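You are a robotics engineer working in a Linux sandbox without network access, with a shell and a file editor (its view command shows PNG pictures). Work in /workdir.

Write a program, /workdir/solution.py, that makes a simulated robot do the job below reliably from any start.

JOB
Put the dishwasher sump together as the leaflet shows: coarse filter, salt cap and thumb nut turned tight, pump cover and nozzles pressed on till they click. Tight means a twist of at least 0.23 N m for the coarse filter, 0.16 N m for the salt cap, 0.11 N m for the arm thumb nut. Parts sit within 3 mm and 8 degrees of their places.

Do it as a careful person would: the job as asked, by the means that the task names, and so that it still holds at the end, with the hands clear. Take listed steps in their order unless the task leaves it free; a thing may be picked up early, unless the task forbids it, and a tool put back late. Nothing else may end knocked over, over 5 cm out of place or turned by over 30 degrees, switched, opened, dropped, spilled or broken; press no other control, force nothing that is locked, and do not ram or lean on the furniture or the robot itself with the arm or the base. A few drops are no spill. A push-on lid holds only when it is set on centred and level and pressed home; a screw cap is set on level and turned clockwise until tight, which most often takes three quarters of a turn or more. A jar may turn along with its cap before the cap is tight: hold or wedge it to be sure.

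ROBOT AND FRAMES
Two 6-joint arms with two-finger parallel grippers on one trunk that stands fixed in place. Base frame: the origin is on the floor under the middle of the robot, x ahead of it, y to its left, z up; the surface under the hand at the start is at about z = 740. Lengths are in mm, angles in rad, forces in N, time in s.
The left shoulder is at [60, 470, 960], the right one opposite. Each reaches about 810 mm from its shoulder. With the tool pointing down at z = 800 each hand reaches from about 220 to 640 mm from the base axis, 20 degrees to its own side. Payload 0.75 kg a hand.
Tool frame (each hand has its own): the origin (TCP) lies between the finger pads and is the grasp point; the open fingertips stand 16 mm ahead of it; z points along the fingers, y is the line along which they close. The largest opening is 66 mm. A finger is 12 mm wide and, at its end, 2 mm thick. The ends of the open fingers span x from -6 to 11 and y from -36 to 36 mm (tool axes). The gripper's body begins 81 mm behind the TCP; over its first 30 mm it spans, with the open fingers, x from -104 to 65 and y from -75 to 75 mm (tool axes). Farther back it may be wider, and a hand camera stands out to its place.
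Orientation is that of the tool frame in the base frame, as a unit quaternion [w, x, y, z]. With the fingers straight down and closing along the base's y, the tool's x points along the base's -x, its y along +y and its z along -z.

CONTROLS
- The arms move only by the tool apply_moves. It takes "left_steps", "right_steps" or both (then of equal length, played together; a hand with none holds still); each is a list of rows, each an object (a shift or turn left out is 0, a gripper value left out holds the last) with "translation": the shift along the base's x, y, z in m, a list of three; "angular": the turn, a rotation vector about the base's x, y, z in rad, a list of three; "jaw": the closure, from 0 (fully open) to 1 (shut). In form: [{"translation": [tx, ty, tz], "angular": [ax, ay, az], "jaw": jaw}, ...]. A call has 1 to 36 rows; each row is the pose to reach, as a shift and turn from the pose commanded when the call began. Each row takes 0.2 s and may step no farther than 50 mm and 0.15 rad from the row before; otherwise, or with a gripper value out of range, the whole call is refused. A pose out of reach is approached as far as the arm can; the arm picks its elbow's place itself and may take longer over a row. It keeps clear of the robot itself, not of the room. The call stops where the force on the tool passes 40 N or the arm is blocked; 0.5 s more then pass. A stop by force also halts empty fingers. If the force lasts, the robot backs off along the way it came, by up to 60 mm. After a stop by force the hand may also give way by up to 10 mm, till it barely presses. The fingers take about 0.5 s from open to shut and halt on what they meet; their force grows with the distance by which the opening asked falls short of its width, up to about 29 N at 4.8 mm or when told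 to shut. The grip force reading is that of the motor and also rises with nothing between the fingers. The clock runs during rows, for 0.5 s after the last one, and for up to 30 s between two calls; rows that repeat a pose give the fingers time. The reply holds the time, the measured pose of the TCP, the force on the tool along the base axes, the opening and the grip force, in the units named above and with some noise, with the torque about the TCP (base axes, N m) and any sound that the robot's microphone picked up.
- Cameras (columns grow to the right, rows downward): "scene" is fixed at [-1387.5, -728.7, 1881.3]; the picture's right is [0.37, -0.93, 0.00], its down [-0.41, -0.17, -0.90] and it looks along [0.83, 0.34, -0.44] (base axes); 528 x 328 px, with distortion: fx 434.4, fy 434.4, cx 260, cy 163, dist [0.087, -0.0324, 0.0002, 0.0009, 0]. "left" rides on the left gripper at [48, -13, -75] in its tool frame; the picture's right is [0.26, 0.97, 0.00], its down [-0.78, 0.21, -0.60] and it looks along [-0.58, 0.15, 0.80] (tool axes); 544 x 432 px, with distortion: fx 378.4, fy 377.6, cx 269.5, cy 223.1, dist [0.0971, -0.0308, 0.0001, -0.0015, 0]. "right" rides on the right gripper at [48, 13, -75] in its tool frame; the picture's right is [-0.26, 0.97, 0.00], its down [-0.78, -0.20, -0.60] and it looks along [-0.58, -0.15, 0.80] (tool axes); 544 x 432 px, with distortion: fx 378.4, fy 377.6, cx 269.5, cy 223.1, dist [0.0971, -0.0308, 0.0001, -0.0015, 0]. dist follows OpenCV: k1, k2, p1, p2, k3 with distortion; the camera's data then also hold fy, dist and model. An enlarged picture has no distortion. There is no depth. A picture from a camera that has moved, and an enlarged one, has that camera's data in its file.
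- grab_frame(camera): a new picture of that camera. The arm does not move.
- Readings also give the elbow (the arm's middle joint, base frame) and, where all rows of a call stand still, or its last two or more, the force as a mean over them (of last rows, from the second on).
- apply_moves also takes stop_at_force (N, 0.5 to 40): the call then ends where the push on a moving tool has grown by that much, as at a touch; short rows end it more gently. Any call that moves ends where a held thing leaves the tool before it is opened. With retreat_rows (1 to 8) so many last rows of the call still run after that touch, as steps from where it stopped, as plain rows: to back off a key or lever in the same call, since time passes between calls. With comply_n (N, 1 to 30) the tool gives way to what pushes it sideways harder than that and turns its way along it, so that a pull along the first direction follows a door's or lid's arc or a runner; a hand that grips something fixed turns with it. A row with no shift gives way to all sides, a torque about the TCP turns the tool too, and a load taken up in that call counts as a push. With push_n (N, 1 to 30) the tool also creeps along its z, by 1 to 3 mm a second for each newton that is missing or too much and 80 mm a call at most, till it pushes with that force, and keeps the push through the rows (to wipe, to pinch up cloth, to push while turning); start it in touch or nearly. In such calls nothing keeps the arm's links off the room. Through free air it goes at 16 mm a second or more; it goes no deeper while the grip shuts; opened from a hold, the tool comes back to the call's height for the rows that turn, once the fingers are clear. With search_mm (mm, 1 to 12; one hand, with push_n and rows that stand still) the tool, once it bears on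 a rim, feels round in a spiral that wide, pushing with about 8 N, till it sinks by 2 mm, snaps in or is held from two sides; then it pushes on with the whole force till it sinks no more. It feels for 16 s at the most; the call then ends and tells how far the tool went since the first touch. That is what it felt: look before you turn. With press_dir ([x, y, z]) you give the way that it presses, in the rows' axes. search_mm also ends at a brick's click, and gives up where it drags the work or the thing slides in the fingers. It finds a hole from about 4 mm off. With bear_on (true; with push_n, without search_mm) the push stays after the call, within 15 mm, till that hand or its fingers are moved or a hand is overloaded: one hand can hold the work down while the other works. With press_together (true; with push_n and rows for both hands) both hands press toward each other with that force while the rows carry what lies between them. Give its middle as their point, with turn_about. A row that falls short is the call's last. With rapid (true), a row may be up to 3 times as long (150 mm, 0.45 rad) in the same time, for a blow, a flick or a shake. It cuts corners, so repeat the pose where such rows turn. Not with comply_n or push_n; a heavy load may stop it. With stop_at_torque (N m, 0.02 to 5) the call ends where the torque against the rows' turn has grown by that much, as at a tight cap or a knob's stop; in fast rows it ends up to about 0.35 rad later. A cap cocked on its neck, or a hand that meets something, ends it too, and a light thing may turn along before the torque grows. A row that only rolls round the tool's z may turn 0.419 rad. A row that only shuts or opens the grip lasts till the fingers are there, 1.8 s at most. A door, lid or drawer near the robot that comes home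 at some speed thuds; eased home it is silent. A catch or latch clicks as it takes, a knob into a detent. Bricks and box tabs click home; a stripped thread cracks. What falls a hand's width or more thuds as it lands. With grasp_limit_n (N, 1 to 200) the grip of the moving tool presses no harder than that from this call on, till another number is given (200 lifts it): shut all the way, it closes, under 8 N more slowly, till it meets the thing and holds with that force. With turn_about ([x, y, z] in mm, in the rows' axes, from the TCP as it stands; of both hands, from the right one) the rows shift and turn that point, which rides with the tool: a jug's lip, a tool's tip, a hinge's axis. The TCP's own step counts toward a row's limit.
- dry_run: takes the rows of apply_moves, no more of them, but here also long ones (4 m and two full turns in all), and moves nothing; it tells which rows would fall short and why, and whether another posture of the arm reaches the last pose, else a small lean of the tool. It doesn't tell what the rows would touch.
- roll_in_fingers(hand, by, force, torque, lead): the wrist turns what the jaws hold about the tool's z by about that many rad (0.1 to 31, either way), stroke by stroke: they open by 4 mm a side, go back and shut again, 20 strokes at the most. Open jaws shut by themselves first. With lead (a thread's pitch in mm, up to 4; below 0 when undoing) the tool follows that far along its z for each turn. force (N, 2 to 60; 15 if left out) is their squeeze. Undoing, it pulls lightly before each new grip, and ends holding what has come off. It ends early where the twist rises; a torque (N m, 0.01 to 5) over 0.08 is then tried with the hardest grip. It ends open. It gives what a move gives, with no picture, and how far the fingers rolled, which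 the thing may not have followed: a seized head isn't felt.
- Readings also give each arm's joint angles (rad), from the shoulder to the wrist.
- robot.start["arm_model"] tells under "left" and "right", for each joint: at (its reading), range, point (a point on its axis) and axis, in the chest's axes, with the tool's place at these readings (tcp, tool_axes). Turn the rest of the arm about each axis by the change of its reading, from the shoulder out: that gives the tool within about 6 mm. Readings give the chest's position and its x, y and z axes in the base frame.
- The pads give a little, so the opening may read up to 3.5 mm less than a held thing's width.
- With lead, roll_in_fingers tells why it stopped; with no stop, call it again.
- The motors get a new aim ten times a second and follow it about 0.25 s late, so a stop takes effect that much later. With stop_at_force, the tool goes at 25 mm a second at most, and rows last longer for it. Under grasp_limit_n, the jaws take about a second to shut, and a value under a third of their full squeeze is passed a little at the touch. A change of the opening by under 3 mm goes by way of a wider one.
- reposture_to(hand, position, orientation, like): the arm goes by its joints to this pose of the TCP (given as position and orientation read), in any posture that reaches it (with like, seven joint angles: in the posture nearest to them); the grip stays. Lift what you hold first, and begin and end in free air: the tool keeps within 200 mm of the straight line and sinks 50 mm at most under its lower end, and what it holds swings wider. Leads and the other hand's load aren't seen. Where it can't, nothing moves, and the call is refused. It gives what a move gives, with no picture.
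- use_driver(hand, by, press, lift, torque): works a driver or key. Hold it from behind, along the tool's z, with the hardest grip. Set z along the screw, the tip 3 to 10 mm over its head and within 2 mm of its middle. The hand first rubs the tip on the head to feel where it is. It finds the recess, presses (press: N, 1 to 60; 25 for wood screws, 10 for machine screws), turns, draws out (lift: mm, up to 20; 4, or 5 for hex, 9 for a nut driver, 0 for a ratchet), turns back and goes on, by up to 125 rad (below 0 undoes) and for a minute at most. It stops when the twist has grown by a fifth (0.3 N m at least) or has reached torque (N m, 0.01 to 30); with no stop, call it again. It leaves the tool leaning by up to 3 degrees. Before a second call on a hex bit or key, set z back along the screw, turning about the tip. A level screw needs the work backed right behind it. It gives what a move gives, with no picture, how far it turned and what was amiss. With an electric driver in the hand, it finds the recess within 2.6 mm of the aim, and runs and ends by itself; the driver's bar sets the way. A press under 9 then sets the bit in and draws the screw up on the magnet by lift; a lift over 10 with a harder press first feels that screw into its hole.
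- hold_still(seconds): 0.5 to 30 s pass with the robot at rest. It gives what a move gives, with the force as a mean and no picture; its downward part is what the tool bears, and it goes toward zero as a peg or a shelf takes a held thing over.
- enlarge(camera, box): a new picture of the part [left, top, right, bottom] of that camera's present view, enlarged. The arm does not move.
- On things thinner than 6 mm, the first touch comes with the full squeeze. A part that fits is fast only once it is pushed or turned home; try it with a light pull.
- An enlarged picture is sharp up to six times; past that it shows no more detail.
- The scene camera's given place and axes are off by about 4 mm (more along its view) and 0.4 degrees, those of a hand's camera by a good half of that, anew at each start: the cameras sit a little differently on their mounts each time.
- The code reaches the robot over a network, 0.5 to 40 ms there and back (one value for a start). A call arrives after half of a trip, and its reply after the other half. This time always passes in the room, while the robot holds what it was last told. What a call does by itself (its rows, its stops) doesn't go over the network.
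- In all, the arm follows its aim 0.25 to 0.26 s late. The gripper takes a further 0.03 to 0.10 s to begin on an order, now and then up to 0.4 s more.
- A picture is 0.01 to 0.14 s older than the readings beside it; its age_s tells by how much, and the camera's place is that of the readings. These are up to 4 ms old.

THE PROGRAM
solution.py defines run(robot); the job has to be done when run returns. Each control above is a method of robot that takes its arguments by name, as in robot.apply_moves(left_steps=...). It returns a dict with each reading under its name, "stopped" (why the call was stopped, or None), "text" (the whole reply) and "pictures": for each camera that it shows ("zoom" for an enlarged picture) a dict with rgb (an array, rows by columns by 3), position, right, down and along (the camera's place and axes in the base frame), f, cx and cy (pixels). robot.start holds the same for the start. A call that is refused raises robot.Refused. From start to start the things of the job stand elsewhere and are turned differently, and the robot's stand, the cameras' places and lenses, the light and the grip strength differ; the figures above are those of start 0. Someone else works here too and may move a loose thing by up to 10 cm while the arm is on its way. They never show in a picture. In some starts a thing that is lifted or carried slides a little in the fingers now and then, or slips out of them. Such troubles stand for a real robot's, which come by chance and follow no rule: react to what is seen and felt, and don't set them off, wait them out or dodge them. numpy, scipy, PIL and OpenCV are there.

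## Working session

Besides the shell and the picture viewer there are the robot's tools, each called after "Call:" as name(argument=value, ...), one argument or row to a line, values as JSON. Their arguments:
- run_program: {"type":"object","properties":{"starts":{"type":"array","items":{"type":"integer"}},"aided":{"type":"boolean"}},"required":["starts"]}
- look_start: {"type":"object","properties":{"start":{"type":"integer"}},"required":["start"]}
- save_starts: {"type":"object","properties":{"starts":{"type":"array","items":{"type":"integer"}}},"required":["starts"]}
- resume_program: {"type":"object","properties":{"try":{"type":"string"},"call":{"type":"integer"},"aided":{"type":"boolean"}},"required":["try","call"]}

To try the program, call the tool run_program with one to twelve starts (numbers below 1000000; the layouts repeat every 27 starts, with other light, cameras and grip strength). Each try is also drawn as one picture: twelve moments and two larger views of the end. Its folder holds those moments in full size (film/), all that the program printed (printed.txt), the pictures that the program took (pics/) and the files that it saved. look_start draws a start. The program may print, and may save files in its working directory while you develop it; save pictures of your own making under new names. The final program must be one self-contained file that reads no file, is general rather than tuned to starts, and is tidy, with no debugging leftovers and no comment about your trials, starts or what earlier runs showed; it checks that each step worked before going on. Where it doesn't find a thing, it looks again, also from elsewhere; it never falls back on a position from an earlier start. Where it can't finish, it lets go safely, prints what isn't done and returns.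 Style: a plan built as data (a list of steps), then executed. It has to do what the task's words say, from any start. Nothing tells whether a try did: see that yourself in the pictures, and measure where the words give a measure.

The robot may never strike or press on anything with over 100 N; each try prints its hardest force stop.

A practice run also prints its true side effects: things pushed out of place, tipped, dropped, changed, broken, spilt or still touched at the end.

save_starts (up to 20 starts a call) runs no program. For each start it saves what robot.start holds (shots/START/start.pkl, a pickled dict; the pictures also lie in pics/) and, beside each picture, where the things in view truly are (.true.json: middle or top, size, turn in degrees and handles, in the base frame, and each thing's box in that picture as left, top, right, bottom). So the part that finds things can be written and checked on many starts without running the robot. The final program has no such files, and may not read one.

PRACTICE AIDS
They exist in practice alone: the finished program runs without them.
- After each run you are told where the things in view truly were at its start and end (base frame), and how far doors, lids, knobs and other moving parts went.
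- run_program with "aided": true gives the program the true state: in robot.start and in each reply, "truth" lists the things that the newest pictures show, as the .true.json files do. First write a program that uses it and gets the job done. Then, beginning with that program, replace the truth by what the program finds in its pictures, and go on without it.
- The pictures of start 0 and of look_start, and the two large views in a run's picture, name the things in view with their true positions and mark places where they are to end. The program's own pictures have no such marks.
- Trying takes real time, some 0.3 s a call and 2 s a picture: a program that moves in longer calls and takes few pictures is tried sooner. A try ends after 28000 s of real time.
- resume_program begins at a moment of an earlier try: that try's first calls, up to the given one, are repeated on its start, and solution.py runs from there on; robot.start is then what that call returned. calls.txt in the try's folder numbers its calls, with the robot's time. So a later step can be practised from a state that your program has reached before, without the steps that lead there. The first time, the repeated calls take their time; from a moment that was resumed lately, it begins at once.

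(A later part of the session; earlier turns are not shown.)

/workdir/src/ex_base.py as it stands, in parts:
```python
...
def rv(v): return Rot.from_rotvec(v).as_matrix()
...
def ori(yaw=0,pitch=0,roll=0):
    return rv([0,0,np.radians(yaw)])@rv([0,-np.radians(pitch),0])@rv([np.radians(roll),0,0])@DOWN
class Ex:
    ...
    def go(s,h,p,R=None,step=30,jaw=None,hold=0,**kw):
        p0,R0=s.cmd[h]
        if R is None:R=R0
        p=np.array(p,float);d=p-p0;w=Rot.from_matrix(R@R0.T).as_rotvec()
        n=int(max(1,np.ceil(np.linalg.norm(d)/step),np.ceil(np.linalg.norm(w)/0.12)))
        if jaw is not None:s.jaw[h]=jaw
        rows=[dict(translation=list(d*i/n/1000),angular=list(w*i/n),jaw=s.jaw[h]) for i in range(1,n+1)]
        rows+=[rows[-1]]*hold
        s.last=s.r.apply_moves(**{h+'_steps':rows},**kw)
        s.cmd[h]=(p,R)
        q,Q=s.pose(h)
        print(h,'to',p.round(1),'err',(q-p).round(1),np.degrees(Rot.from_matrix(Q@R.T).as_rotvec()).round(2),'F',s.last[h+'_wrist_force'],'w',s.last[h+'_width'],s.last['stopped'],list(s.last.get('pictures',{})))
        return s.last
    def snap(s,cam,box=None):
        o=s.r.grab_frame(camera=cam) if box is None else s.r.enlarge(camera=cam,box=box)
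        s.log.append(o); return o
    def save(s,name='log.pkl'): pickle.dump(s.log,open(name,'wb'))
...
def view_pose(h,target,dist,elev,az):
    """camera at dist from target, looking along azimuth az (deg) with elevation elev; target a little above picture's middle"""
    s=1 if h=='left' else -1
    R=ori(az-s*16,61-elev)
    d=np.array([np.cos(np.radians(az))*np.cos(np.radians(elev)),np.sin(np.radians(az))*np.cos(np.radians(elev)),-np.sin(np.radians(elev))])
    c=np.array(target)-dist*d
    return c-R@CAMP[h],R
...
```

View /workdir/m.png

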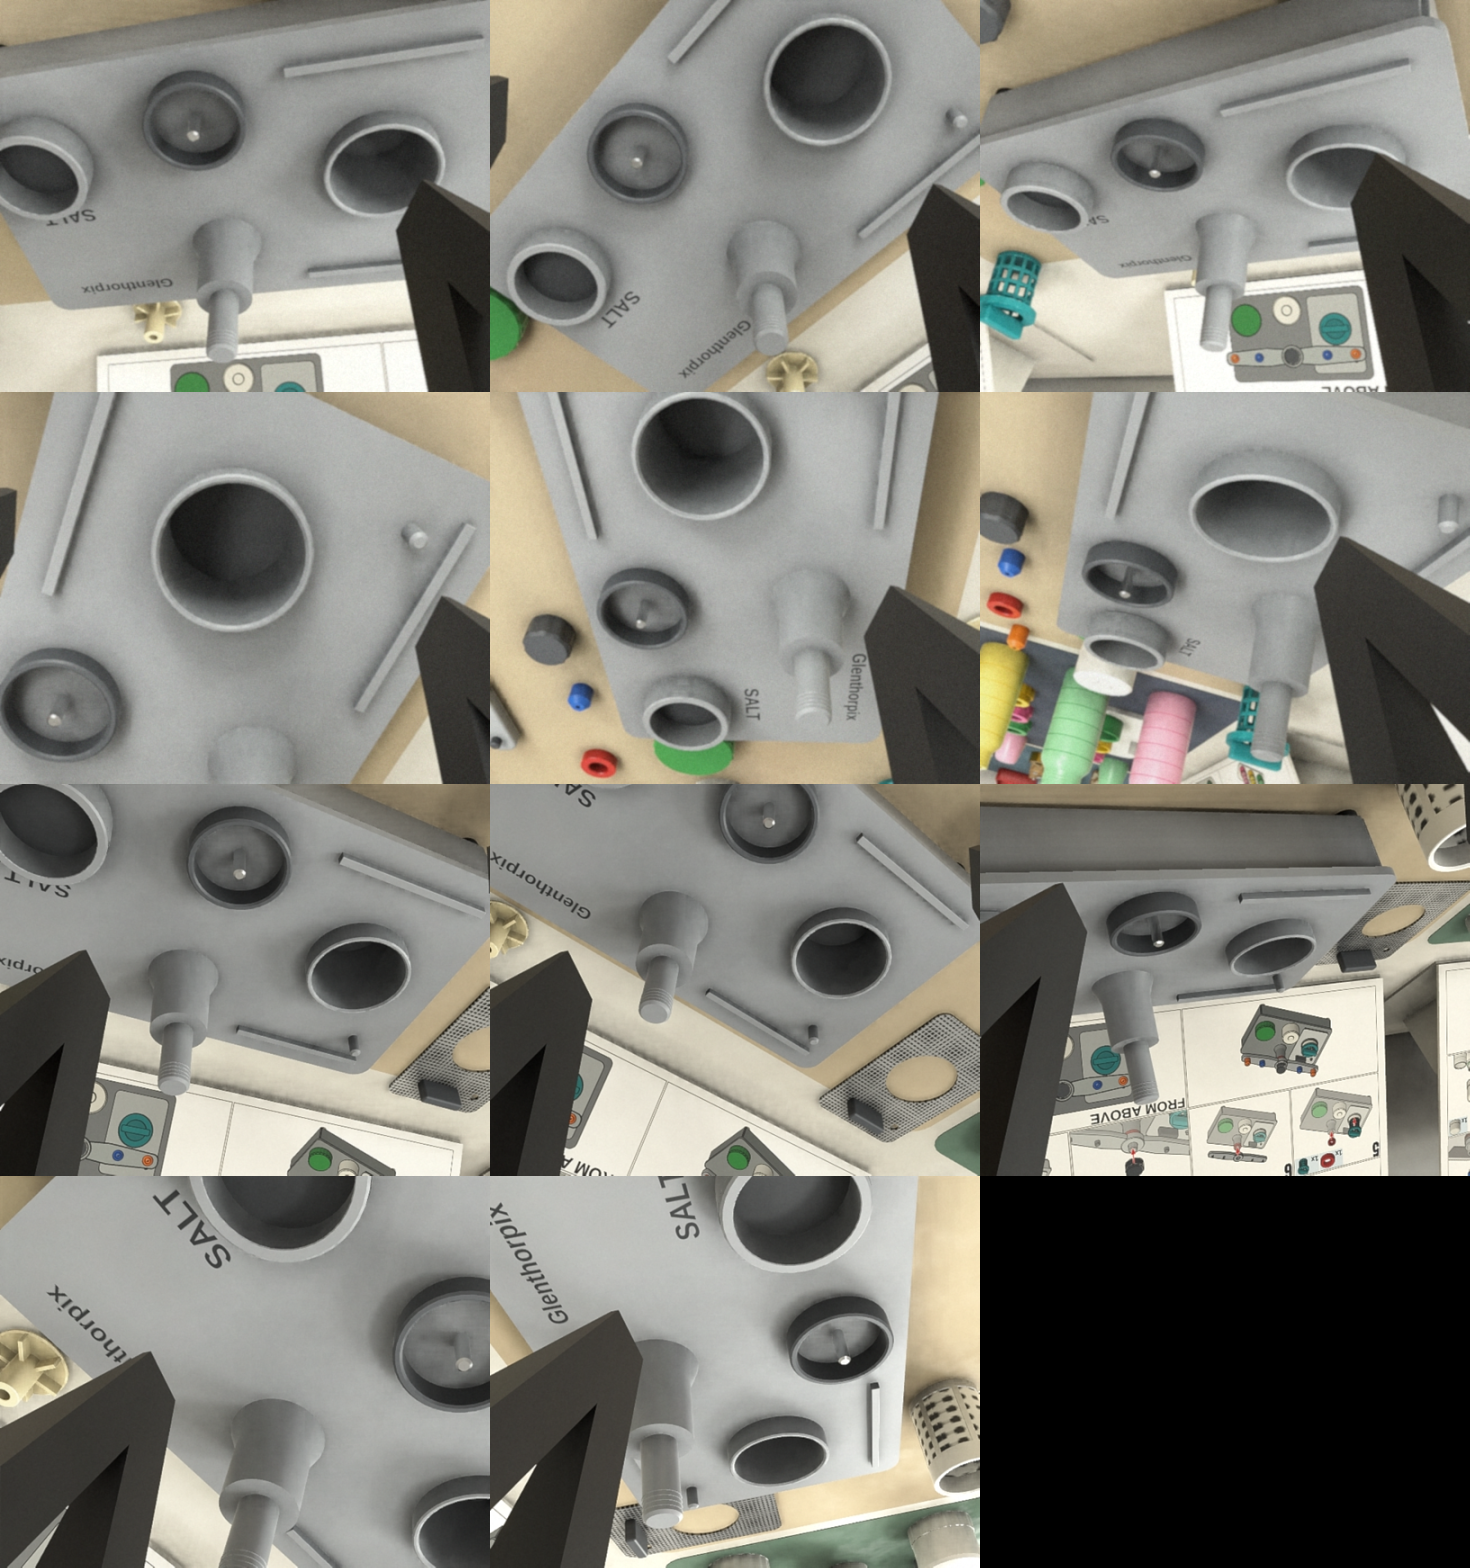

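```bash
cd /workdir; mkdir -p dev; cat > dev/ba0.py <<'E'
import pickle,numpy as np
from scipy.optimize import least_squares
from scipy.spatial.transform import Rotation as Rot
L=pickle.load(open('runs/006_start0/log.pkl','rb'))
Z=[o['pictures']['zoom'] for o in L if 'zoom' in o.get('pictures',{})]
obs={0:dict(F=(384,172),P=(194,135),S=(37,177),T=(221,353),a=(285,72),b=(482,38),c=(308,274)),
1:dict(F=(827,82),P=(638,162),S=(557,282),T=(771,340),N=(961,121),a=(672,62),c=(862,235)),
2:dict(P=(1155,174),S=(1045,205),T=(1214,343),a=(1222,112),b=(1410,64),c=(1309,245)),
3:dict(F=(231,553),P=(55,719),N=(418,540),a=(49,592),c=(361,710),d=(470,526)),
4:dict(F=(701,458),P=(645,621),S=(686,722),T=(815,712),a=(593,540),c=(879,527)),
5:dict(F=(1264,519),P=(1125,594),S=(1122,648),T=(1269,752),N=(1447,526),a=(1110,518)),
6:dict(F=(358,975),P=(239,873),T=(174,1086),N=(356,1053),a=(341,861),c=(237,1031),d=(352,1060)),
7:dict(F=(841,958),P=(769,822),T=(656,1010),N=(813,1042),a=(858,841),b=(964,927),c=(707,994)),
8:dict(F=(1274,955),P=(1159,943),T=(1144,1099),a=(1240,901),b=(1368,890),c=(1178,998)),
10:dict(S=(795,1216),P=(845,1360),F=(778,1458),T=(663,1514),a=(875,1386),b=(875,1463))}
names='FPSTNabcd';ks=list(obs)
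X0=np.array([[520,105,800],[483,25,800],[490,-47,800],[560,27,857],[570,130,800],[465,70,790],[465,140,790],[580,70,790],[580,140,790]],float)
def f(x):
    X=x[:27].reshape(9,3);r=[]
    for j,k in enumerate(ks):
        p=Z[k];d=x[27+6*j:33+6*j]
        R=Rot.from_rotvec(d[3:]).as_matrix()@np.array([p['right'],p['down'],p['along']]).T
        for n,u in obs[k].items():
            c=R.T@(X[names.index(n)]-p['position']-d[:3])
            u=(np.array(u)-[k%3*490,k//3*392])/0.9
            r+=list(np.array([p['cx'],p['cy']])+p['f']*c[:2]/c[2]-u)
        r+=list(d[:3]/10)+list(d[3:]/0.06)
    r+=[(X[3,2]-857)*3]+list((X[6:,2]-X[5,2])*3)+[(X[5,0]-X[6,0])*3,(X[7,0]-X[8,0])*3,(X[5,0]+X[7,0]-1050)*3]
    return r
s=least_squares(f,np.r_[X0.ravel(),np.zeros(6*len(ks))])
print(np.sqrt(np.mean(s.fun**2)))
X=s.x[:27].reshape(9,3)
for n,p in zip(names,X):print(n,p.round(1),'local',np.round([35-p[1],p[0]-525,p[2]-740],1))
D=s.x[27:].reshape(-1,6)
for k,d in zip(ks,D):print(k,d[:3].round(1),np.degrees(d[3:]).round(2))
pickle.dump((ks,D),open('dev/ba0.pkl','wb'))
E
python3 dev/ba0.py
```

```text
0.8220868301150523
F [516.8 104.3 798.7] local [-69.3  -8.2  58.7]
P [481.   27.  802.8] local [  8.  -44.   62.8]
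S [491.9 -47.4 800.1] local [ 82.4 -33.1  60.1]
T [558.1  25.3 857. ] local [  9.7  33.1 117. ]
N [568.  131.3 801.9] local [-96.3  43.   61.9]
a [465.4  66.9 792.2] local [-31.9 -59.6  52.2]
b [465.3 141.8 792. ] local [-106.8  -59.7   52. ]
c [584.6  66.2 792.1] local [-31.2  59.6  52.1]
d [584.7 140.2 792.2] local [-105.2   59.7   52.2]
0 [ 5.4 -1.6 -3.2] [1.79 0.06 0.23]
1 [ 3.9 -3.  -1.7] [ 1.52  0.31 -0.01]
2 [ 2.8 -0.8 -5.1] [ 1.28 -1.04  0.35]
3 [ 6.9 -1.5 -0.6] [ 1.22  1.39 -0.25]
4 [-0.4 -6.9  6.1] [ 2.05 -0.19 -0.17]
5 [-3.5 -4.5  2.7] [ 1.   -0.79  0.72]
6 [-4.4  2.   0.6] [ 1.25 -4.04  2.45]
7 [-1.5  4.9 16.5] [ 2.7  -5.17  1.67]
8 [-9.4  8.   0.4] [ 1.72 -3.61  4.5 ]
10 [-6.   3.5 -1.3] [-0.32 -4.8   1.34]
```

```bash
cd /workdir; cat > src/a_geom.py <<'E'
import itertools
import math
from dataclasses import dataclass, field

import cv2
import numpy as np
from scipy.optimize import least_squares
from scipy.spatial import ConvexHull
from scipy.spatial.transform import Rotation

# ---------------------------------------------------------------- poses (4 x 4, mm)

UP = np.array([0.0, 0.0, 1.0])


def turn(vector):
    return cv2.Rodrigues(np.asarray(vector, float))[0]


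def turn_of(matrix):
    return Rotation.from_matrix(matrix[:3, :3]).as_rotvec()


def pose(position=(0, 0, 0), axes=None, yaw=0.0):
    result = np.eye(4)
    result[:3, :3] = turn(UP * yaw) if axes is None else axes
    result[:3, 3] = position
    return result


def inverse(frame):
    return pose(-frame[:3, :3].T @ frame[:3, 3], frame[:3, :3].T)


def carry(frame, points):
    return np.asarray(points, float) @ frame[:3, :3].T + frame[:3, 3]


def nudge(twist):
    """The pose of a shift (first three values) and a turn (last three)."""
    return pose(twist[:3], turn(twist[3:]))


def twist_of(frame):
    return np.r_[frame[:3, 3], turn_of(frame)]


def shifted(frame, shift):
    return pose(frame[:3, 3] + shift, frame[:3, :3])


def yaw_of(frame):
    return math.atan2(frame[1, 0], frame[0, 0])


def wrap(angle, period=2 * math.pi):
    return (angle + period / 2) % period - period / 2


def unit(vectors):
    return vectors / np.maximum(np.linalg.norm(vectors, axis=-1, keepdims=True), 1e-9)


def heading(angle):
    return np.array([math.cos(angle), math.sin(angle), 0.0])


# ---------------------------------------------------------------- shapes

class Shape:
    """A solid made of turned profiles and convex blocks. It can be ray-cast and lists its edges."""

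    def __init__(self):
        self.bands, self.band_colours = np.zeros((0, 6)), np.zeros((0, 3))
        self.circles, self.lines, self.blocks = [], [], []

    def lathe(self, profile, colour, at=(0, 0)):
        """Add a profile of (radius, height[, shade of the band up to here]) turned about the upright axis."""
        for before, here in zip(profile, profile[1:]):
            level = abs(here[0] - before[0]) / math.hypot(here[0] - before[0], here[1] - before[1])
            shade = here[2] if len(here) > 2 else 0.78 + 0.22 * level
            self.bands = np.vstack([self.bands, [*at, *before[:2], *here[:2]]])
            self.band_colours = np.vstack([self.band_colours, np.array(colour) * shade])
        self.circles += [(*at, *point[:2]) for point in profile if point[0] > 0]
        return self

    def block(self, corners, colour, holes=()):
        """Add the convex hull of these corners, less upright round holes (x, y, radius)."""
        hull = ConvexHull(corners)
        for face, neighbours in enumerate(hull.neighbors):
            for k, other in enumerate(neighbours):
                if other > face and hull.equations[face, :3] @ hull.equations[other, :3] < 0.9999:
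                    self.lines.append(hull.points[np.sort(np.delete(hull.simplices[face], k))])
        planes = np.unique(hull.equations.round(6), axis=0)
        self.blocks.append((planes, np.outer(0.78 + 0.22 * planes[:, 2], colour), holes))
        return self

    def prism(self, outline, low, high, colour, holes=()):
        return self.block([(x, y, z) for z in (low, high) for x, y in outline], colour, holes)

    def cast(self, origin, rays):
        """Where each ray first meets the solid (in ray lengths; inf if never), and the colour there."""
        depth, colour = np.full(len(rays), np.inf), np.zeros((len(rays), 3))
        with np.errstate(all="ignore"):
            if len(self.bands):
                hits = self._band_hits(origin, rays)
                depth, colour = hits.min(0), self.band_colours[hits.argmin(0)]
            for planes, colours, holes in self.blocks:
                slope = planes[:, :3] @ rays.T
                cross = -(planes[:, :3] @ origin + planes[:, 3])[:, None] / slope
                entry = np.where(slope < 0, cross, -np.inf)
                hit = entry.max(0)
                good = (hit > 0) & (hit < np.where(slope > 0, cross, np.inf).min(0)) & (hit < depth)
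                for x, y, radius in holes:
                    good &= np.hypot(origin[0] + hit * rays[:, 0] - x, origin[1] + hit * rays[:, 1] - y) > radius
                depth[good], colour[good] = hit[good], colours[entry.argmax(0)[good]]
        return depth, colour

    def _band_hits(self, origin, rays):
        x, y, r0, z0, r1, z1 = self.bands.T[:, :, None]
        dx, dy, dz = rays.T
        ox, oy, flat = origin[0] - x, origin[1] - y, (z0 == z1)[:, 0]
        hits = np.full((len(x), len(rays)), np.inf)
        t = (z0[flat] - origin[2]) / dz
        radius = np.hypot(ox[flat] + t * dx, oy[flat] + t * dy)
        hits[flat] = np.where(((radius - r0[flat]) * (radius - r1[flat]) <= 0) & (t > 0), t, np.inf)
        ox, oy, r0, z0, r1, z1 = (value[~flat] for value in (ox, oy, r0, z0, r1, z1))
        flare = (r1 - r0) / (z1 - z0)
        base = r0 + flare * (origin[2] - z0)
        a = dx * dx + dy * dy - (flare * dz) ** 2
        b = ox * dx + oy * dy - base * flare * dz
        root = np.sqrt(b * b - a * (ox * ox + oy * oy - base * base))
        for t in ((root - b) / a, (-root - b) / a):
            z = origin[2] + t * dz
            hits[~flat] = np.minimum(hits[~flat], np.where(((z - z0) * (z - z1) <= 0) & (t > 0), t, np.inf))
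        return hits

    def edges(self, eye, spacing):
        """Points and tangents along all creases and along the outlines seen from the eye."""
        lines, points, tangents = list(self.lines), [], []
        for x, y, r0, z0, r1, z1 in self.bands[self.bands[:, 3] != self.bands[:, 5]]:
            away = math.hypot(eye[0] - x, eye[1] - y)
            touch = r0 + (r1 - r0) / (z1 - z0) * (eye[2] - z0)
            if abs(touch) < away:
                for side in (-1, 1):
                    out = heading(math.atan2(eye[1] - y, eye[0] - x) + side * math.acos(touch / away))
                    lines.append(np.array([(x, y, z0) + r0 * out, (x, y, z1) + r1 * out]))
        for start, end in lines:
            count = int(math.dist(start, end) / spacing + 0.613)
            points.append(start + np.outer((np.arange(count) + 0.5) / max(count, 1), end - start))
            tangents.append(np.tile(unit(end - start), (count, 1)))
        for x, y, radius, z in self.circles:
            angle = np.linspace(0, 2 * math.pi, int(2 * math.pi * radius / spacing) + 4, endpoint=False)
            out = np.c_[np.cos(angle), np.sin(angle), 0 * angle]
            points.append((x, y, z) + radius * out)
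            tangents.append(np.cross(UP, out))
        return np.vstack(points), np.vstack(tangents)


def rounded(length, width, radius=0.0, at=(0, 0)):
    """The outline of a rectangle with round corners."""
    return [(at[0] + sx * (length / 2 - radius + radius * math.cos(angle)),
             at[1] + sy * (width / 2 - radius + radius * math.sin(angle)))
            for sx in (-1, 1) for sy in (-1, 1) for angle in np.linspace(0, math.pi / 2, 5 if radius else 1)]

E
cat > src/b_view.py <<'E'

# ---------------------------------------------------------------- pictures and edge fitting

class Picture:
    """One picture with its lens. Points are in the camera's frame: x right, y down, z along."""

    def __init__(self, data):
        self.rgb = cv2.GaussianBlur(np.asarray(data["rgb"], np.float32), (0, 0), 0.7)
        self.size = np.array(self.rgb.shape[1::-1])
        self.focal = np.array([data["f"], data.get("fy", data["f"])], float)
        self.centre = np.array([data["cx"], data["cy"]], float) - 0.5
        self.lens = np.array(data.get("dist", np.zeros(5)), float)
        axes = np.array([data["right"], data["down"], data["along"]], float).T
        self.read = pose(data["position"], Rotation.from_matrix(axes).as_matrix())

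    def project(self, points):
        depth = np.maximum(points[..., 2], 1.0)
        x, y = np.clip(points[..., 0] / depth, -1.3, 1.3), np.clip(points[..., 1] / depth, -1.3, 1.3)
        k1, k2, p1, p2, k3 = self.lens
        r2 = x * x + y * y
        gain = 1 + r2 * (k1 + r2 * (k2 + r2 * k3))
        bent = (x * gain + 2 * p1 * x * y + p2 * (r2 + 2 * x * x), y * gain + p1 * (r2 + 2 * y * y) + 2 * p2 * x * y)
        return np.stack(bent, -1) * self.focal + self.centre

    def rays(self, pixels):
        flat = ((np.asarray(pixels, float) - self.centre) / self.focal).reshape(-1, 1, 2)
        flat = cv2.undistortPoints(flat, np.eye(3), self.lens)[:, 0]
        return np.c_[flat, np.ones(len(flat))]

    def holds(self, pixels, margin=3):
        return ((pixels > margin) & (pixels < self.size - 1 - margin)).all(-1)

    def sample(self, pixels, image=None):
        grid = np.asarray(pixels, np.float32).reshape(len(pixels), -1, 2)
        image = self.rgb if image is None else image
        values = cv2.remap(image, grid, None, cv2.INTER_LINEAR, borderMode=cv2.BORDER_REPLICATE)
        return values.reshape(np.shape(pixels)[:-1] + image.shape[2:])


def cast_all(things, rays):
    """Depth, colour and index of what each ray meets first among (shape, pose in the camera) pairs."""
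    depth, colour, index = np.full(len(rays), np.inf), np.zeros((len(rays), 3)), np.full(len(rays), -1)
    for k, (shape, frame) in enumerate(things):
        hit, paint = shape.cast(inverse(frame)[:3, 3], rays @ frame[:3, :3])
        nearer = hit < depth
        depth[nearer], colour[nearer], index[nearer] = hit[nearer], paint[nearer], k
    return depth, colour, index


class Outline:
    """The edges of a shape that a picture should show, each with the change of colour across it."""

    def __init__(self, picture, shape, frame, others=(), spacing=4.0, clear=2.0, fresh=None):
        self.picture, self.frame = picture, frame
        self.step = spacing * np.linalg.norm(frame[:3, 3]) / picture.focal[0]
        points, tangents = shape.edges(inverse(frame)[:3, 3], self.step)
        seen = carry(frame, points)
        self.index = np.flatnonzero(picture.holds(picture.project(seen)) & (seen[:, 2] > 20))
        points, tangents, seen = points[self.index], tangents[self.index], seen[self.index]
        along = unit(picture.project(carry(frame, points + 0.1 * tangents)) - picture.project(seen))
        self.points, self.normals = points, along[:, ::-1] * (-1, 1)
        self.change, self.known = np.zeros((len(points), 3)), np.zeros(len(points), bool)
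        if not len(points):
            return
        rays = seen / seen[:, 2:]
        aside = np.c_[self.normals / picture.focal, np.zeros(len(rays))]
        things = [(shape, frame), *others]
        depth, colour, index = (value.reshape(3, len(rays), *value.shape[1:]) for value in
                                cast_all(things, np.vstack([rays, rays - 0.4 * aside, rays + 0.4 * aside])))
        self.change, self.known = colour[2] - colour[1], (index[1:] >= 0).all(0)
        keep = (depth[0] > seen[:, 2] - 0.6) & (index[1:] == 0).any(0)
        keep &= ~self.known | (np.linalg.norm(self.change, axis=1) > 18)
        if others:
            wide = cast_all(others, np.vstack([rays - clear * aside, rays + clear * aside]))[0].reshape(2, -1)
            keep &= wide.min(0) > seen[:, 2] - 0.6
        self.select(keep)

    def select(self, keep):
        for name in ("points", "normals", "change", "known", "index"):
            setattr(self, name, getattr(self, name)[keep])
        return self

    def pixels(self, frame=None):
        return self.picture.project(carry(self.frame if frame is None else frame, self.points))

    def slopes(self):
        """How far each edge moves across itself (pixels) for each of the shape's six twists."""
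        base, steps = self.pixels(), np.diag([0.01] * 3 + [1e-4] * 3)
        return np.stack([((self.pixels(self.frame @ nudge(step)) - base) * self.normals).sum(1) / step.sum()
                         for step in steps], 1)

    def strength(self, gradient):
        """How well these colour gradients (edges x places x 3) suit each edge."""
        signed = (gradient * unit(self.change)[:, None]).sum(2)
        return np.where(self.known[:, None], signed, np.linalg.norm(gradient, axis=2))

    def crossings(self, reach):
        """The strength of the edges found across each expected one, and how far off they lie."""
        offsets = np.arange(-reach - 2, reach + 3.0)
        along = self.normals[:, ::-1] * (-1, 1)
        grid = self.pixels()[:, None] + self.normals[:, None] * offsets[:, None]
        profile = sum(self.picture.sample(grid + k * along[:, None]) for k in (-1.5, 0, 1.5)) / 3
        strength = self.strength((profile[:, 2:] - profile[:, :-2]) / 2)
        before, here, after = strength[:, :-2], strength[:, 1:-1], strength[:, 2:]
        peak = (here > before) & (here >= after) & (here > 2.0)
        fine = 0.5 * (before - after) / np.minimum(before - 2 * here + after, -1e-6)
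        return np.where(peak, here, 0.0), offsets[2:-2] + np.where(peak, fine, 0.0)

    def best_shift(self, reach):
        """The shift of the whole outline in the picture (pixels) that suits best."""
        image = cv2.GaussianBlur(self.picture.rgb, (0, 0), 1.0)
        steps = np.arange(-reach, reach + 1, max(1.5, reach / 18))
        shifts = np.stack(np.meshgrid(steps, steps), -1).reshape(-1, 2)
        grid = self.pixels()[:, None] + shifts
        across = 1.2 * self.normals[:, None]
        strength = self.strength(self.picture.sample(grid + across, image) - self.picture.sample(grid - across, image))
        return shifts[np.tanh(strength / 16).sum(0).argmax()]


def match(strength, offsets, expected, slack):
    """For each edge the likeliest crossing near the expected offset: its offset and its weight."""
    merit = np.tanh(strength / 10) * np.exp(-0.5 * ((offsets - expected[:, None]) / slack) ** 2)
    rows, best = np.arange(len(merit)), merit.argmax(1)
    return offsets[rows, best], merit[rows, best]


@dataclass
class Fit:
    frame: np.ndarray       # the shape's pose in the camera
    weight: np.ndarray      # what the picture tells about its six twists (inverse covariance)
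    share: float            # the share of the expected edges that were found
    count: int              # how many were expected


def fit_shape(picture, shape, frame, spread, others=(), reach=8, prior=None):
    """Fit a shape's edges to a picture from a first pose whose six twists are this uncertain."""
    prior = frame if prior is None else prior
    stiffness = np.diag(1 / np.square(spread))
    for reach in (reach, max(4, reach // 2), 3):
        outline = Outline(picture, shape, frame, others)
        if len(outline.points) < 8:
            return Fit(frame, np.zeros((6, 6)), 0.0, len(outline.points))
        slopes, (strength, offsets) = outline.slopes(), outline.crossings(reach)
        drift, twist = twist_of(inverse(prior) @ frame), np.zeros(6)
        for slack in np.geomspace(reach * 0.7, max(0.8, reach / 5), 6):
            found, merit = match(strength, offsets, slopes @ twist, slack)
            weight = slopes.T @ (slopes * merit[:, None])
            twist = np.linalg.solve(weight + stiffness, slopes.T @ (merit * found) - stiffness @ drift)
        frame = frame @ nudge(twist)
    share = np.mean((np.abs(found - slopes @ twist) < 1.2) & (merit > 0.12))
    return Fit(frame, weight, float(share), len(found))

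E
cat > dev/lib.py <<'E'
import sys,pickle,json,glob,os,time
for f in sorted(glob.glob('/workdir/src/[a-w]_*.py')):
    exec(compile(open(f).read(),f,'exec'))
np.set_printoptions(suppress=True,linewidth=200,precision=2)
def draw(pic,things,others=(),scale=2,img=None,crop=None):
    im=cv2.resize(np.clip(pic.rgb,0,255).astype(np.uint8)[:,:,::-1],None,fx=scale,fy=scale,interpolation=cv2.INTER_CUBIC) if img is None else img
    for k,(sh,fr) in enumerate(things):
        o=Outline(pic,sh,fr,list(others)+[t for j,t in enumerate(things) if j!=k],spacing=6/scale)
        if not len(o.points):continue
        for u,kn in zip((o.pixels()+.5)*scale-.5,o.known):
            cv2.circle(im,tuple(np.round(u*8).astype(int)),5,[(0,0,255),(255,0,255),(0,200,0),(255,128,0)][k%4] if kn else (0,200,255),-1,cv2.LINE_AA,3)
    return im
def tile(ims,cols,out='/workdir/m.png',sc=1):
    ims=[cv2.resize(i,None,fx=sc,fy=sc,interpolation=cv2.INTER_AREA) if sc!=1 else i for i in ims]
    H=max(i.shape[0] for i in ims);W=max(i.shape[1] for i in ims)
    M=np.zeros((H*-(-len(ims)//cols),W*cols,3),np.uint8)
    for k,i in enumerate(ims):M[k//cols*H:k//cols*H+i.shape[0],k%cols*W:k%cols*W+i.shape[1]]=i
    cv2.imwrite(out,M)
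def bundle(make,par,free,pics,frames,others=None,reaches=(10,8,6,4,3,3),spread=(30,30,30,.2,.2,.2),psig=3.0,verbose=True):
    """joint fit of shape parameters and one pose per picture"""
    par=dict(par);frames=list(frames);n=len(free)
    for reach in reaches:
        sh=make(**par);shs=[make(**{**par,k:par[k]+1e-3}) for k in free];data=[]
        for j,(p,F) in enumerate(zip(pics,frames)):
            o=Outline(p,sh,F,others[j] if others else ());eye=inverse(F)[:3,3];base=o.pixels();J=[]
            full=len(sh.edges(eye,o.step)[0])
            for s2 in shs:
                P=s2.edges(eye,o.step)[0]
                if len(P)!=full: J.append(np.zeros(len(base)));continue
                d=((p.project(carry(F,P[o.index]))-base)*o.normals).sum(1)/1e-3
                d[np.abs(d)>200]=0;J.append(d)
            data.append((np.array(J).T.reshape(len(base),n),o.slopes(),*o.crossings(reach)))
        x=np.zeros(n+6*len(pics))
        for slack in np.geomspace(reach*.7,max(.8,reach/5),6):
            H=np.diag(np.r_[np.full(n,1/psig**2),np.tile(1/np.square(spread),len(pics))]);g=np.zeros(len(x));res=[]
            for j,(A,B,st,of) in enumerate(data):
                idx=np.r_[np.arange(n),n+6*j+np.arange(6)];J=np.c_[A,B]
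                f,m=match(st,of,J@x[idx],slack)
                H[np.ix_(idx,idx)]+=J.T@(J*m[:,None]);g[idx]+=J.T@(m*f)
                res.append(np.mean((np.abs(f-J@x[idx])<1.2)&(m>.12)))
            x=np.linalg.solve(H,g)
        for i,k in enumerate(free):par[k]+=x[i]
        frames=[F@nudge(x[n+6*j:n+6*j+6]) for j,F in enumerate(frames)]
    sd=np.sqrt(np.diag(np.linalg.inv(H)))
    if verbose:
        print('share',np.round(res,2));print(', '.join(f'{k}={par[k]:.2f}({sd[i]:.2f})' for i,k in enumerate(free)))
    return par,frames
E
cat > dev/sump0.py <<'E'
exec(open('/workdir/dev/lib.py').read())
G=(160,162,165)
def sump(**p):
    globals().update({'_'+k:v for k,v in p.items()})
    s=Shape()
    s.prism(rounded(_L,_W,_cr),_dz-_dt,_dz,G,holes=[(_fx,_fy,_fi),(_sx,_sy,_si)])
    s.prism(rounded(_bl,_bw,2),_bz,_dz-_dt,np.array(G)*.75,holes=[(_fx,_fy,_fi),(_sx,_sy,_si)])
    s.lathe([(_fo,_dz),(_fo,_fz),(_fi,_fz,1.08),(_fi,8,.55),(0,8,.35)],G,(_fx,_fy))
    s.lathe([(_so,_dz),(_so,_sz),(_si,_sz,1.08),(_si,_sb,.55),(0,_sb,.4)],G,(_sx,_sy))
    s.lathe([(_po,_dz),(_po,_pz,.55),(_pi,_pz,.72),(_pi,_dz+.1,.35),(2,_dz+.1,.8),(2,_hz,.7),(0,_hz,1.3)],G,(_px,_py))
    s.lathe([(_tb,_dz),(_tr,_tc,.88),(_tr,_tz,.88),(_ts,_tz,1),(_ts,_top,.85),(0,_top,1.05)],G,(_tx,_ty))
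    s.lathe([(_nr,_dz),(_nr,_nz),(0,_nz,1.1)],G,(_nx,_ny))
    for y in (-_ry,_ry): s.prism(rounded(_rl,_rw,0,(_rx,y)),_dz,_rz,np.array(G)*1.0)
    return s
par=dict(L=240,W=150,cr=10,dz=48,dt=4,bl=230,bw=140,bz=4,fx=-69.3,fy=-8.2,fo=26,fi=23.5,fz=58.7,sx=82.4,sy=-33.1,so=24,si=20,sz=60,sb=30,px=8,py=-44,po=21,pi=18,pz=57,hz=62.8,tx=9.7,ty=33.1,tb=17,tr=13,tc=56,tz=84,ts=6.5,top=117,nx=-96.3,ny=43,nr=3,nz=62,rx=-68.7,ry=59.7,rl=75,rw=4,rz=52)
if __name__=='__main__':
    L=pickle.load(open('runs/006_start0/log.pkl','rb'))
    Z=[o['pictures']['zoom'] for o in L if 'zoom' in o.get('pictures',{})]
    ks,D=pickle.load(open('dev/ba0.pkl','rb'))
    pics=[Picture(Z[k]) for k in ks];W=pose((525,35,740),yaw=-np.pi/2)
    fr=[inverse(pose(p.read[:3,3]+d[:3],turn(d[3:])@p.read[:3,:3]))@W for p,d in zip(pics,D)]
    t=time.time()
    par,fr=bundle(sump,par,[k for k in par if k not in('L','W','top')],pics,fr,reaches=(10,10,8,8,6,4,3))
    print(time.time()-t)
    pickle.dump((par,fr),open('dev/sump0.pkl','wb'))
    tile([draw(pics[k],[(sump(**par),fr[k])],scale=1.5) for k in (0,4,8,9)],2)
E
python3 dev/sump0.py
```

```text
share [0.73 0.7  0.76 0.67 0.64 0.73 0.79 0.77 0.81 0.64]
cr=9.98(0.52), dz=47.00(0.06), dt=4.93(0.04), bl=229.48(0.26), bw=137.12(0.17), bz=2.11(0.13), fx=-68.21(0.04), fy=-8.10(0.03), fo=25.82(0.02), fi=23.34(0.02), fz=57.46(0.06), sx=85.52(0.07), sy=-32.13(0.04), so=23.91(0.03), si=19.80(0.03), sz=62.95(0.07), sb=35.84(0.72), px=9.35(0.06), py=-45.10(0.03), po=20.51(0.02), pi=20.34(0.02), pz=56.52(0.06), hz=62.92(0.13), tx=9.80(0.06), ty=33.93(0.05), tb=17.87(0.05), tr=13.50(0.03), tc=56.03(0.62), tz=85.10(0.07), ts=6.97(0.03), nx=-95.95(0.06), ny=43.98(0.07), nr=2.92(0.04), nz=57.85(0.11), rx=-68.06(0.08), ry=59.98(0.02), rl=75.63(0.15), rw=4.00(0.05), rz=50.80(0.07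)
10.782074689865112
```

View /workdir/m.png

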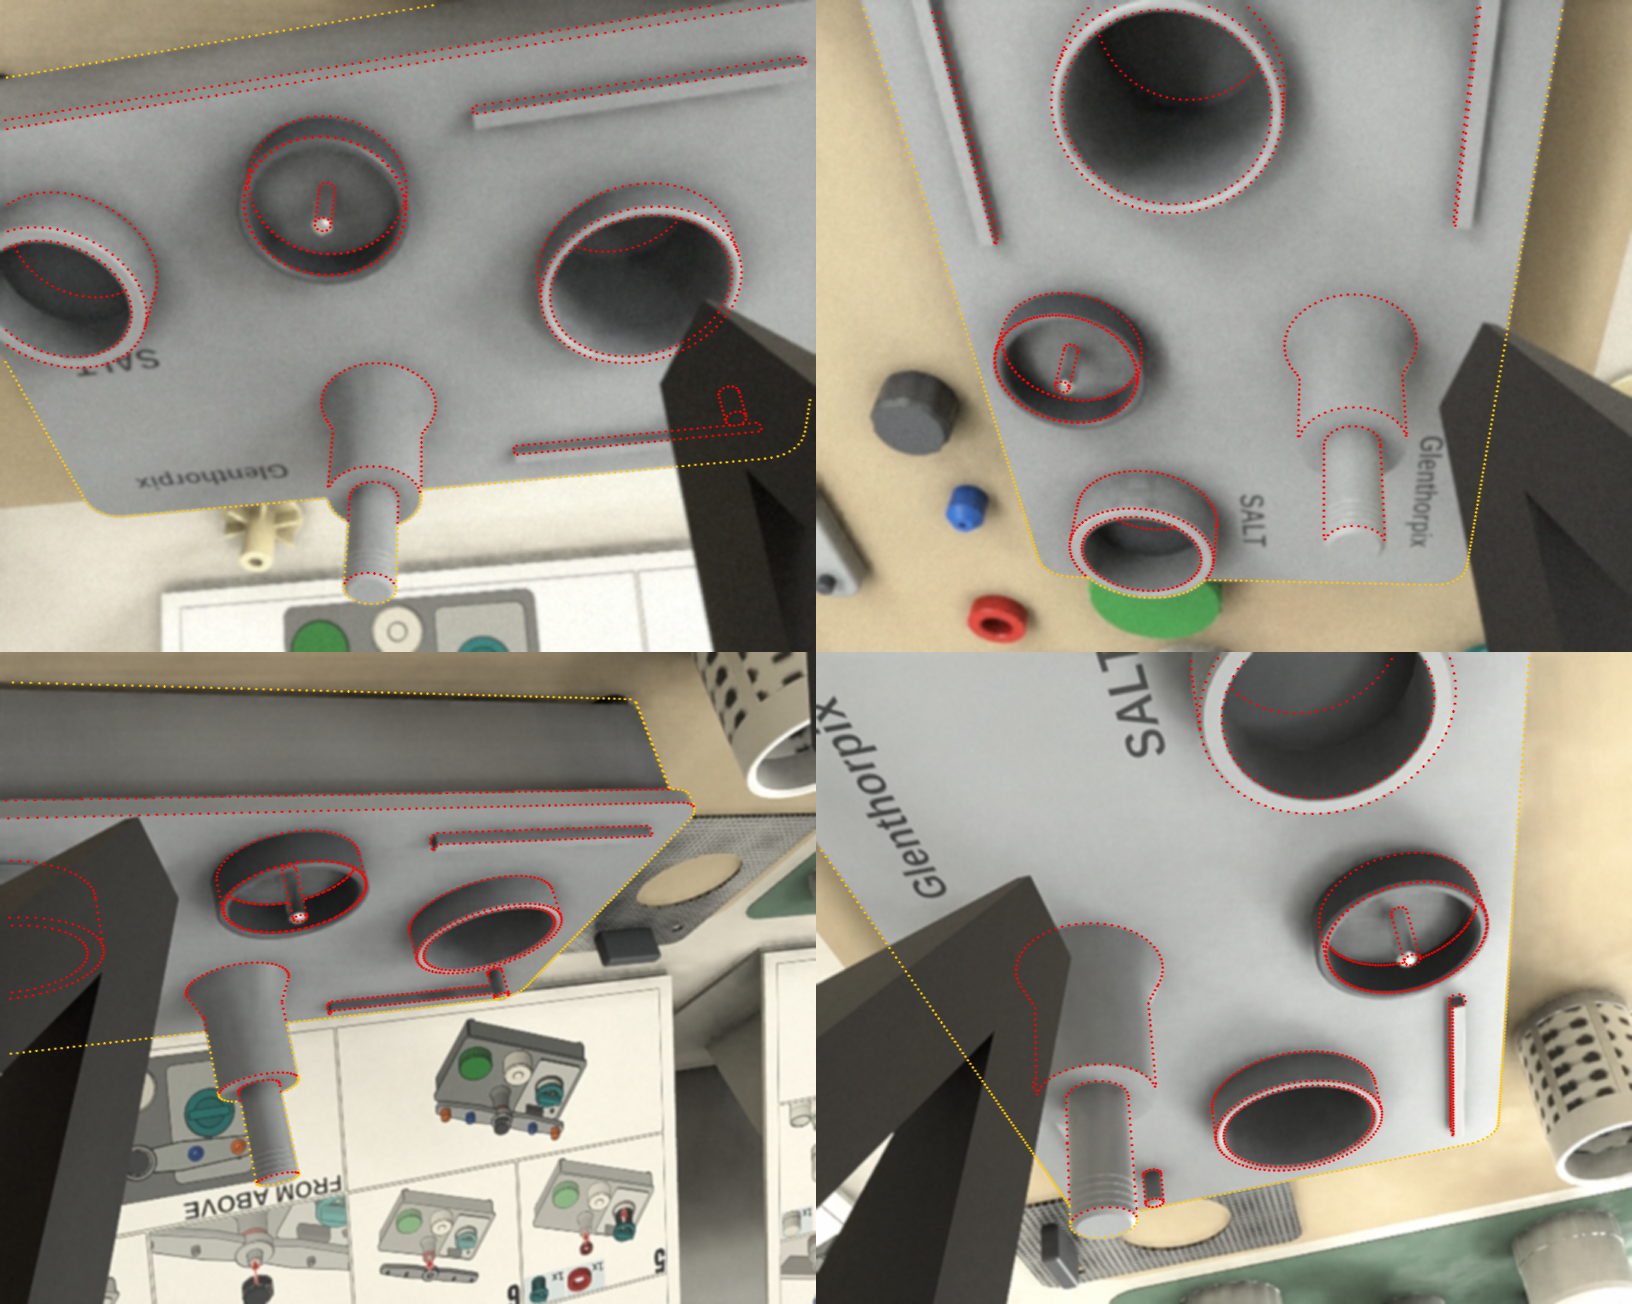

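```bash
cd /workdir; cat > dev/fk0.py <<'E'
exec(open('/workdir/dev/lib.py').read())
L=pickle.load(open('runs/006_start0/log.pkl','rb'))
S=pickle.load(open('shots/0/start.pkl','rb'))
def fk(m,q):
    T=np.eye(4)
    for a,p,d in zip(m['axis'],m['point'],np.array(q)-m['at']):
        R=turn(unit(np.array(a,float))*d);T=T@pose(p-R@p,R)
    return shifted(T@pose(m['tcp'],np.array(m['tool_axes']).T),[0,0,960])
m=S['arm_model']['right']
for o in [o for o in L if 'right_position' in o][::8]:
    T=fk(m,o['right_joint angles']);q=o['right_orientation']
    print(o['right_joint angles'],T[:3,3]-o['right_position'],np.degrees(turn_of(T[:3,:3]@Rotation.from_quat(q[1:]+q[:1]).as_matrix().T)))
print(o.keys())
for s in (0,1,2):
  S=pickle.load(open(f'shots/{s}/start.pkl','rb'))
  for h in ('left','right'):
    m=S['arm_model'][h];T=np.eye(4)
    print(s,h)
    for a,p,d in zip(m['axis'],m['point'],-np.array(m['at'])):
        if s==0:print('  ',carry(T,p),T[:3,:3]@a)
        R=turn(unit(np.array(a,float))*d);T=T@pose(p-R@p,R)
    print(fk(m,np.zeros(7))[:3].round(3).tolist())
    p=Picture(S['pictures'][h]);T=shifted(pose(m['tcp'],np.array(m['tool_axes']).T),[0,0,960])
    print((inverse(T)@p.read)[:3].round(4).tolist(),p.focal,p.centre,p.size)
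E
python3 dev/fk0.py
```

```text
[1.004, 0.449, 0.0, 1.421, -0.15, 1.244, 1.384] [ 0.14  0.1  -0.45] [-0.05  0.04  0.  ]
[1.0, 0.454, 0.0, 1.408, -0.15, 1.248, 1.381] [-0.02  0.13 -0.25] [-0.12 -0.05  0.01]
[1.012, 0.454, 0.0, 1.421, -0.15, 1.246, 1.395] [ 0.13  0.09 -0.14] [ 0.01  0.05 -0.04]
[1.011, 0.454, 0.0, 1.424, -0.15, 1.244, 1.393] [-0.05  0.03 -0.61] [-0.06  0.09  0.03]
[1.011, 0.457, 0.0, 1.4, -0.15, 1.253, 1.393] [-0.06 -0.04  0.34] [0.1  0.   0.03]
[1.004, 0.457, 0.0, 1.431, -0.15, 1.241, 1.388] [-0.3  -0.12  0.05] [ 0.1   0.   -0.02]
[1.005, 0.456, 0.0, 1.424, -0.152, 1.244, 1.386] [ 0.15 -0.29  0.19] [-0.05 -0.07  0.02]
[1.005, 0.456, 0.0, 1.412, -0.15, 1.258, 1.386] [ 0.29  0.17 -0.01] [ 0.13  0.01 -0.11]
[1.005, 0.456, 0.0, 1.419, -0.152, 1.236, 1.388] [ 0.62 -0.49 -0.02] [-0.03 -0.13 -0.21]
dict_keys(['stopped', 'text', 'time', 'left_position', 'left_orientation', 'left_wrist_force', 'left_ft_torque', 'left_width', 'left_finger_force', 'left_joint angles', 'left_elbow', 'right_position', 'right_orientation', 'right_wrist_force', 'right_ft_torque', 'right_width', 'right_finger_force', 'right_joint angles', 'right_elbow', "right joints allow a turn about the tool's z of", 'chest position', 'chest axes', 'truth', 'pictures'])
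0 left
   [ 60.  470.  -48.1] [ 0.  0. -1.]
   [ 60. 470.   0.] [-0.  1.  0.]
   [ 60. 470.   0.] [0. 0. 0.]
   [119.54 469.97 299.95] [-0.  1.  0.]
   [119.53 469.95 499.97] [-0.  0. -1.]
   [119.58 469.97 599.94] [0. 1. 0.]
   [119.47 469.98 704.65] [-0.  0. -1.]
[[1.0, 0.001, -0.001, 119.398], [-0.001, 1.0, -0.0, 469.988], [0.001, 0.0, 1.0, 1759.66]]
[[0.2548, -0.776, -0.577, 47.8268], [0.967, 0.2048, 0.1515, -12.8776], [0.0007, -0.5966, 0.8026, -75.2327]] [378.4 377.6] [269.  222.6] [544 432]
0 right
   [  60. -470.  -48.] [0. 0. 1.]
   [  60. -470.    0.] [-0.  1.  0.]
   [  60. -470.    0.] [0. 0. 0.]
   [ 119.54 -469.97  299.98] [-0.  1.  0.]
   [ 119.58 -470.02  499.97] [ 0. -0.  1.]
   [ 119.55 -470.05  600.04] [-0.  1.  0.]
   [ 119.57 -470.    704.74] [-0. -0.  1.]
[[1.0, -0.001, -0.001, 119.479], [0.001, 1.0, -0.0, -470.068], [0.001, 0.0, 1.0, 1759.749]]
[[-0.2572, -0.7756, -0.5765, 47.7738], [0.9664, -0.2062, -0.1538, 12.8521], [0.0004, -0.5966, 0.8025, -75.4942]] [378.4 377.6] [269.  222.6] [544 432]
1 left
[[1.0, 0.001, -0.001, 119.387], [-0.001, 1.0, -0.0, 469.981], [0.001, 0.0, 1.0, 1759.767]]
[[0.2555, -0.7756, -0.5773, 47.5353], [0.9668, 0.2047, 0.1527, -12.1529], [-0.0003, -0.5971, 0.8021, -75.3869]] [378.4 377.6] [269.  222.6] [544 432]
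1 right
[[1.0, -0.001, -0.001, 119.503], [0.001, 1.0, -0.0, -470.077], [0.001, 0.0, 1.0, 1759.649]]
[[-0.2566, -0.7752, -0.5773, 47.6138], [0.9666, -0.2061, -0.1528, 12.2136], [-0.0006, -0.5972, 0.8021, -75.3501]] [378.4 377.6] [269.  222.6] [544 432]
2 left
[[1.0, 0.001, -0.001, 119.541], [-0.001, 1.0, -0.0, 469.981], [0.001, 0.0, 1.0, 1759.77]]
[[0.2554, -0.7758, -0.577, 47.9208], [0.9669, 0.2041, 0.1535, -12.999], [-0.0013, -0.597, 0.8022, -75.3359]] [378.4 377.6] [269.  222.6] [544 432]
2 right
[[1.0, -0.001, -0.001, 119.371], [0.001, 1.0, -0.0, -469.968], [0.001, 0.0, 1.0, 1759.716]]
[[-0.2565, -0.7758, -0.5765, 47.7776], [0.9666, -0.2068, -0.1518, 12.906], [-0.0015, -0.5961, 0.8029, -75.3618]] [378.4 377.6] [269.  222.6] [544 432]
```

```bash
cd /workdir; cat > src/ex1.py <<'E'
def run(robot):
    e=Ex(robot)
    S=np.array([t for t in robot.start['truth'] if t['name']=='dishwasher sump'][0]['centre'],float)-[0,0,8]
    rng=np.random.default_rng(1)
    e.log.append(robot.start)
    def go(h,p,R,**k):
        o=e.go(h,p,R,**k);o['cmd']=(h,np.array(p),R);e.log.append(o)
    go('right',[330,-400,1072],ori())
    for h,s in(('left',1),('right',-1)):
        n=0
        while n<22:
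            az=-s*rng.uniform(-30,110)
            p,R=view_pose(h,S+[0,s*20,0],rng.uniform(230,360),rng.uniform(35,80),az)
            R=rv(rng.normal(0,.12,3))@R
            if reach(h,p,R)>592 or p[2]<910 or p[0]<260 or p[0]>600:continue
            n+=1;go(h,p,R,step=45);e.snap(h)
            if n in(5,12):
                for w in ([0,0,.15],[0,0,-.15],[0,.1,0],[0,-.1,0],[.1,0,0],[-.1,0,0]):
                    go(h,p,R@rv(w));go(h,p,R);e.snap(h)
        go(h,[330,s*400,1072],ori())
        for j in (0,.3,.6,1):
            go(h,[330,s*400,1072],ori(),jaw=j,hold=4);e.snap(h)
    e.save()
E
cat src/ex_base.py src/ex1.py | sed -i 's/XXXX//' /dev/null 2>/dev/null; cat src/ex_base.py src/ex1.py | sed 's/^        print(h,/        if s.last["stopped"]: print(h,/' > solution.py
```

```text
(no output)
```

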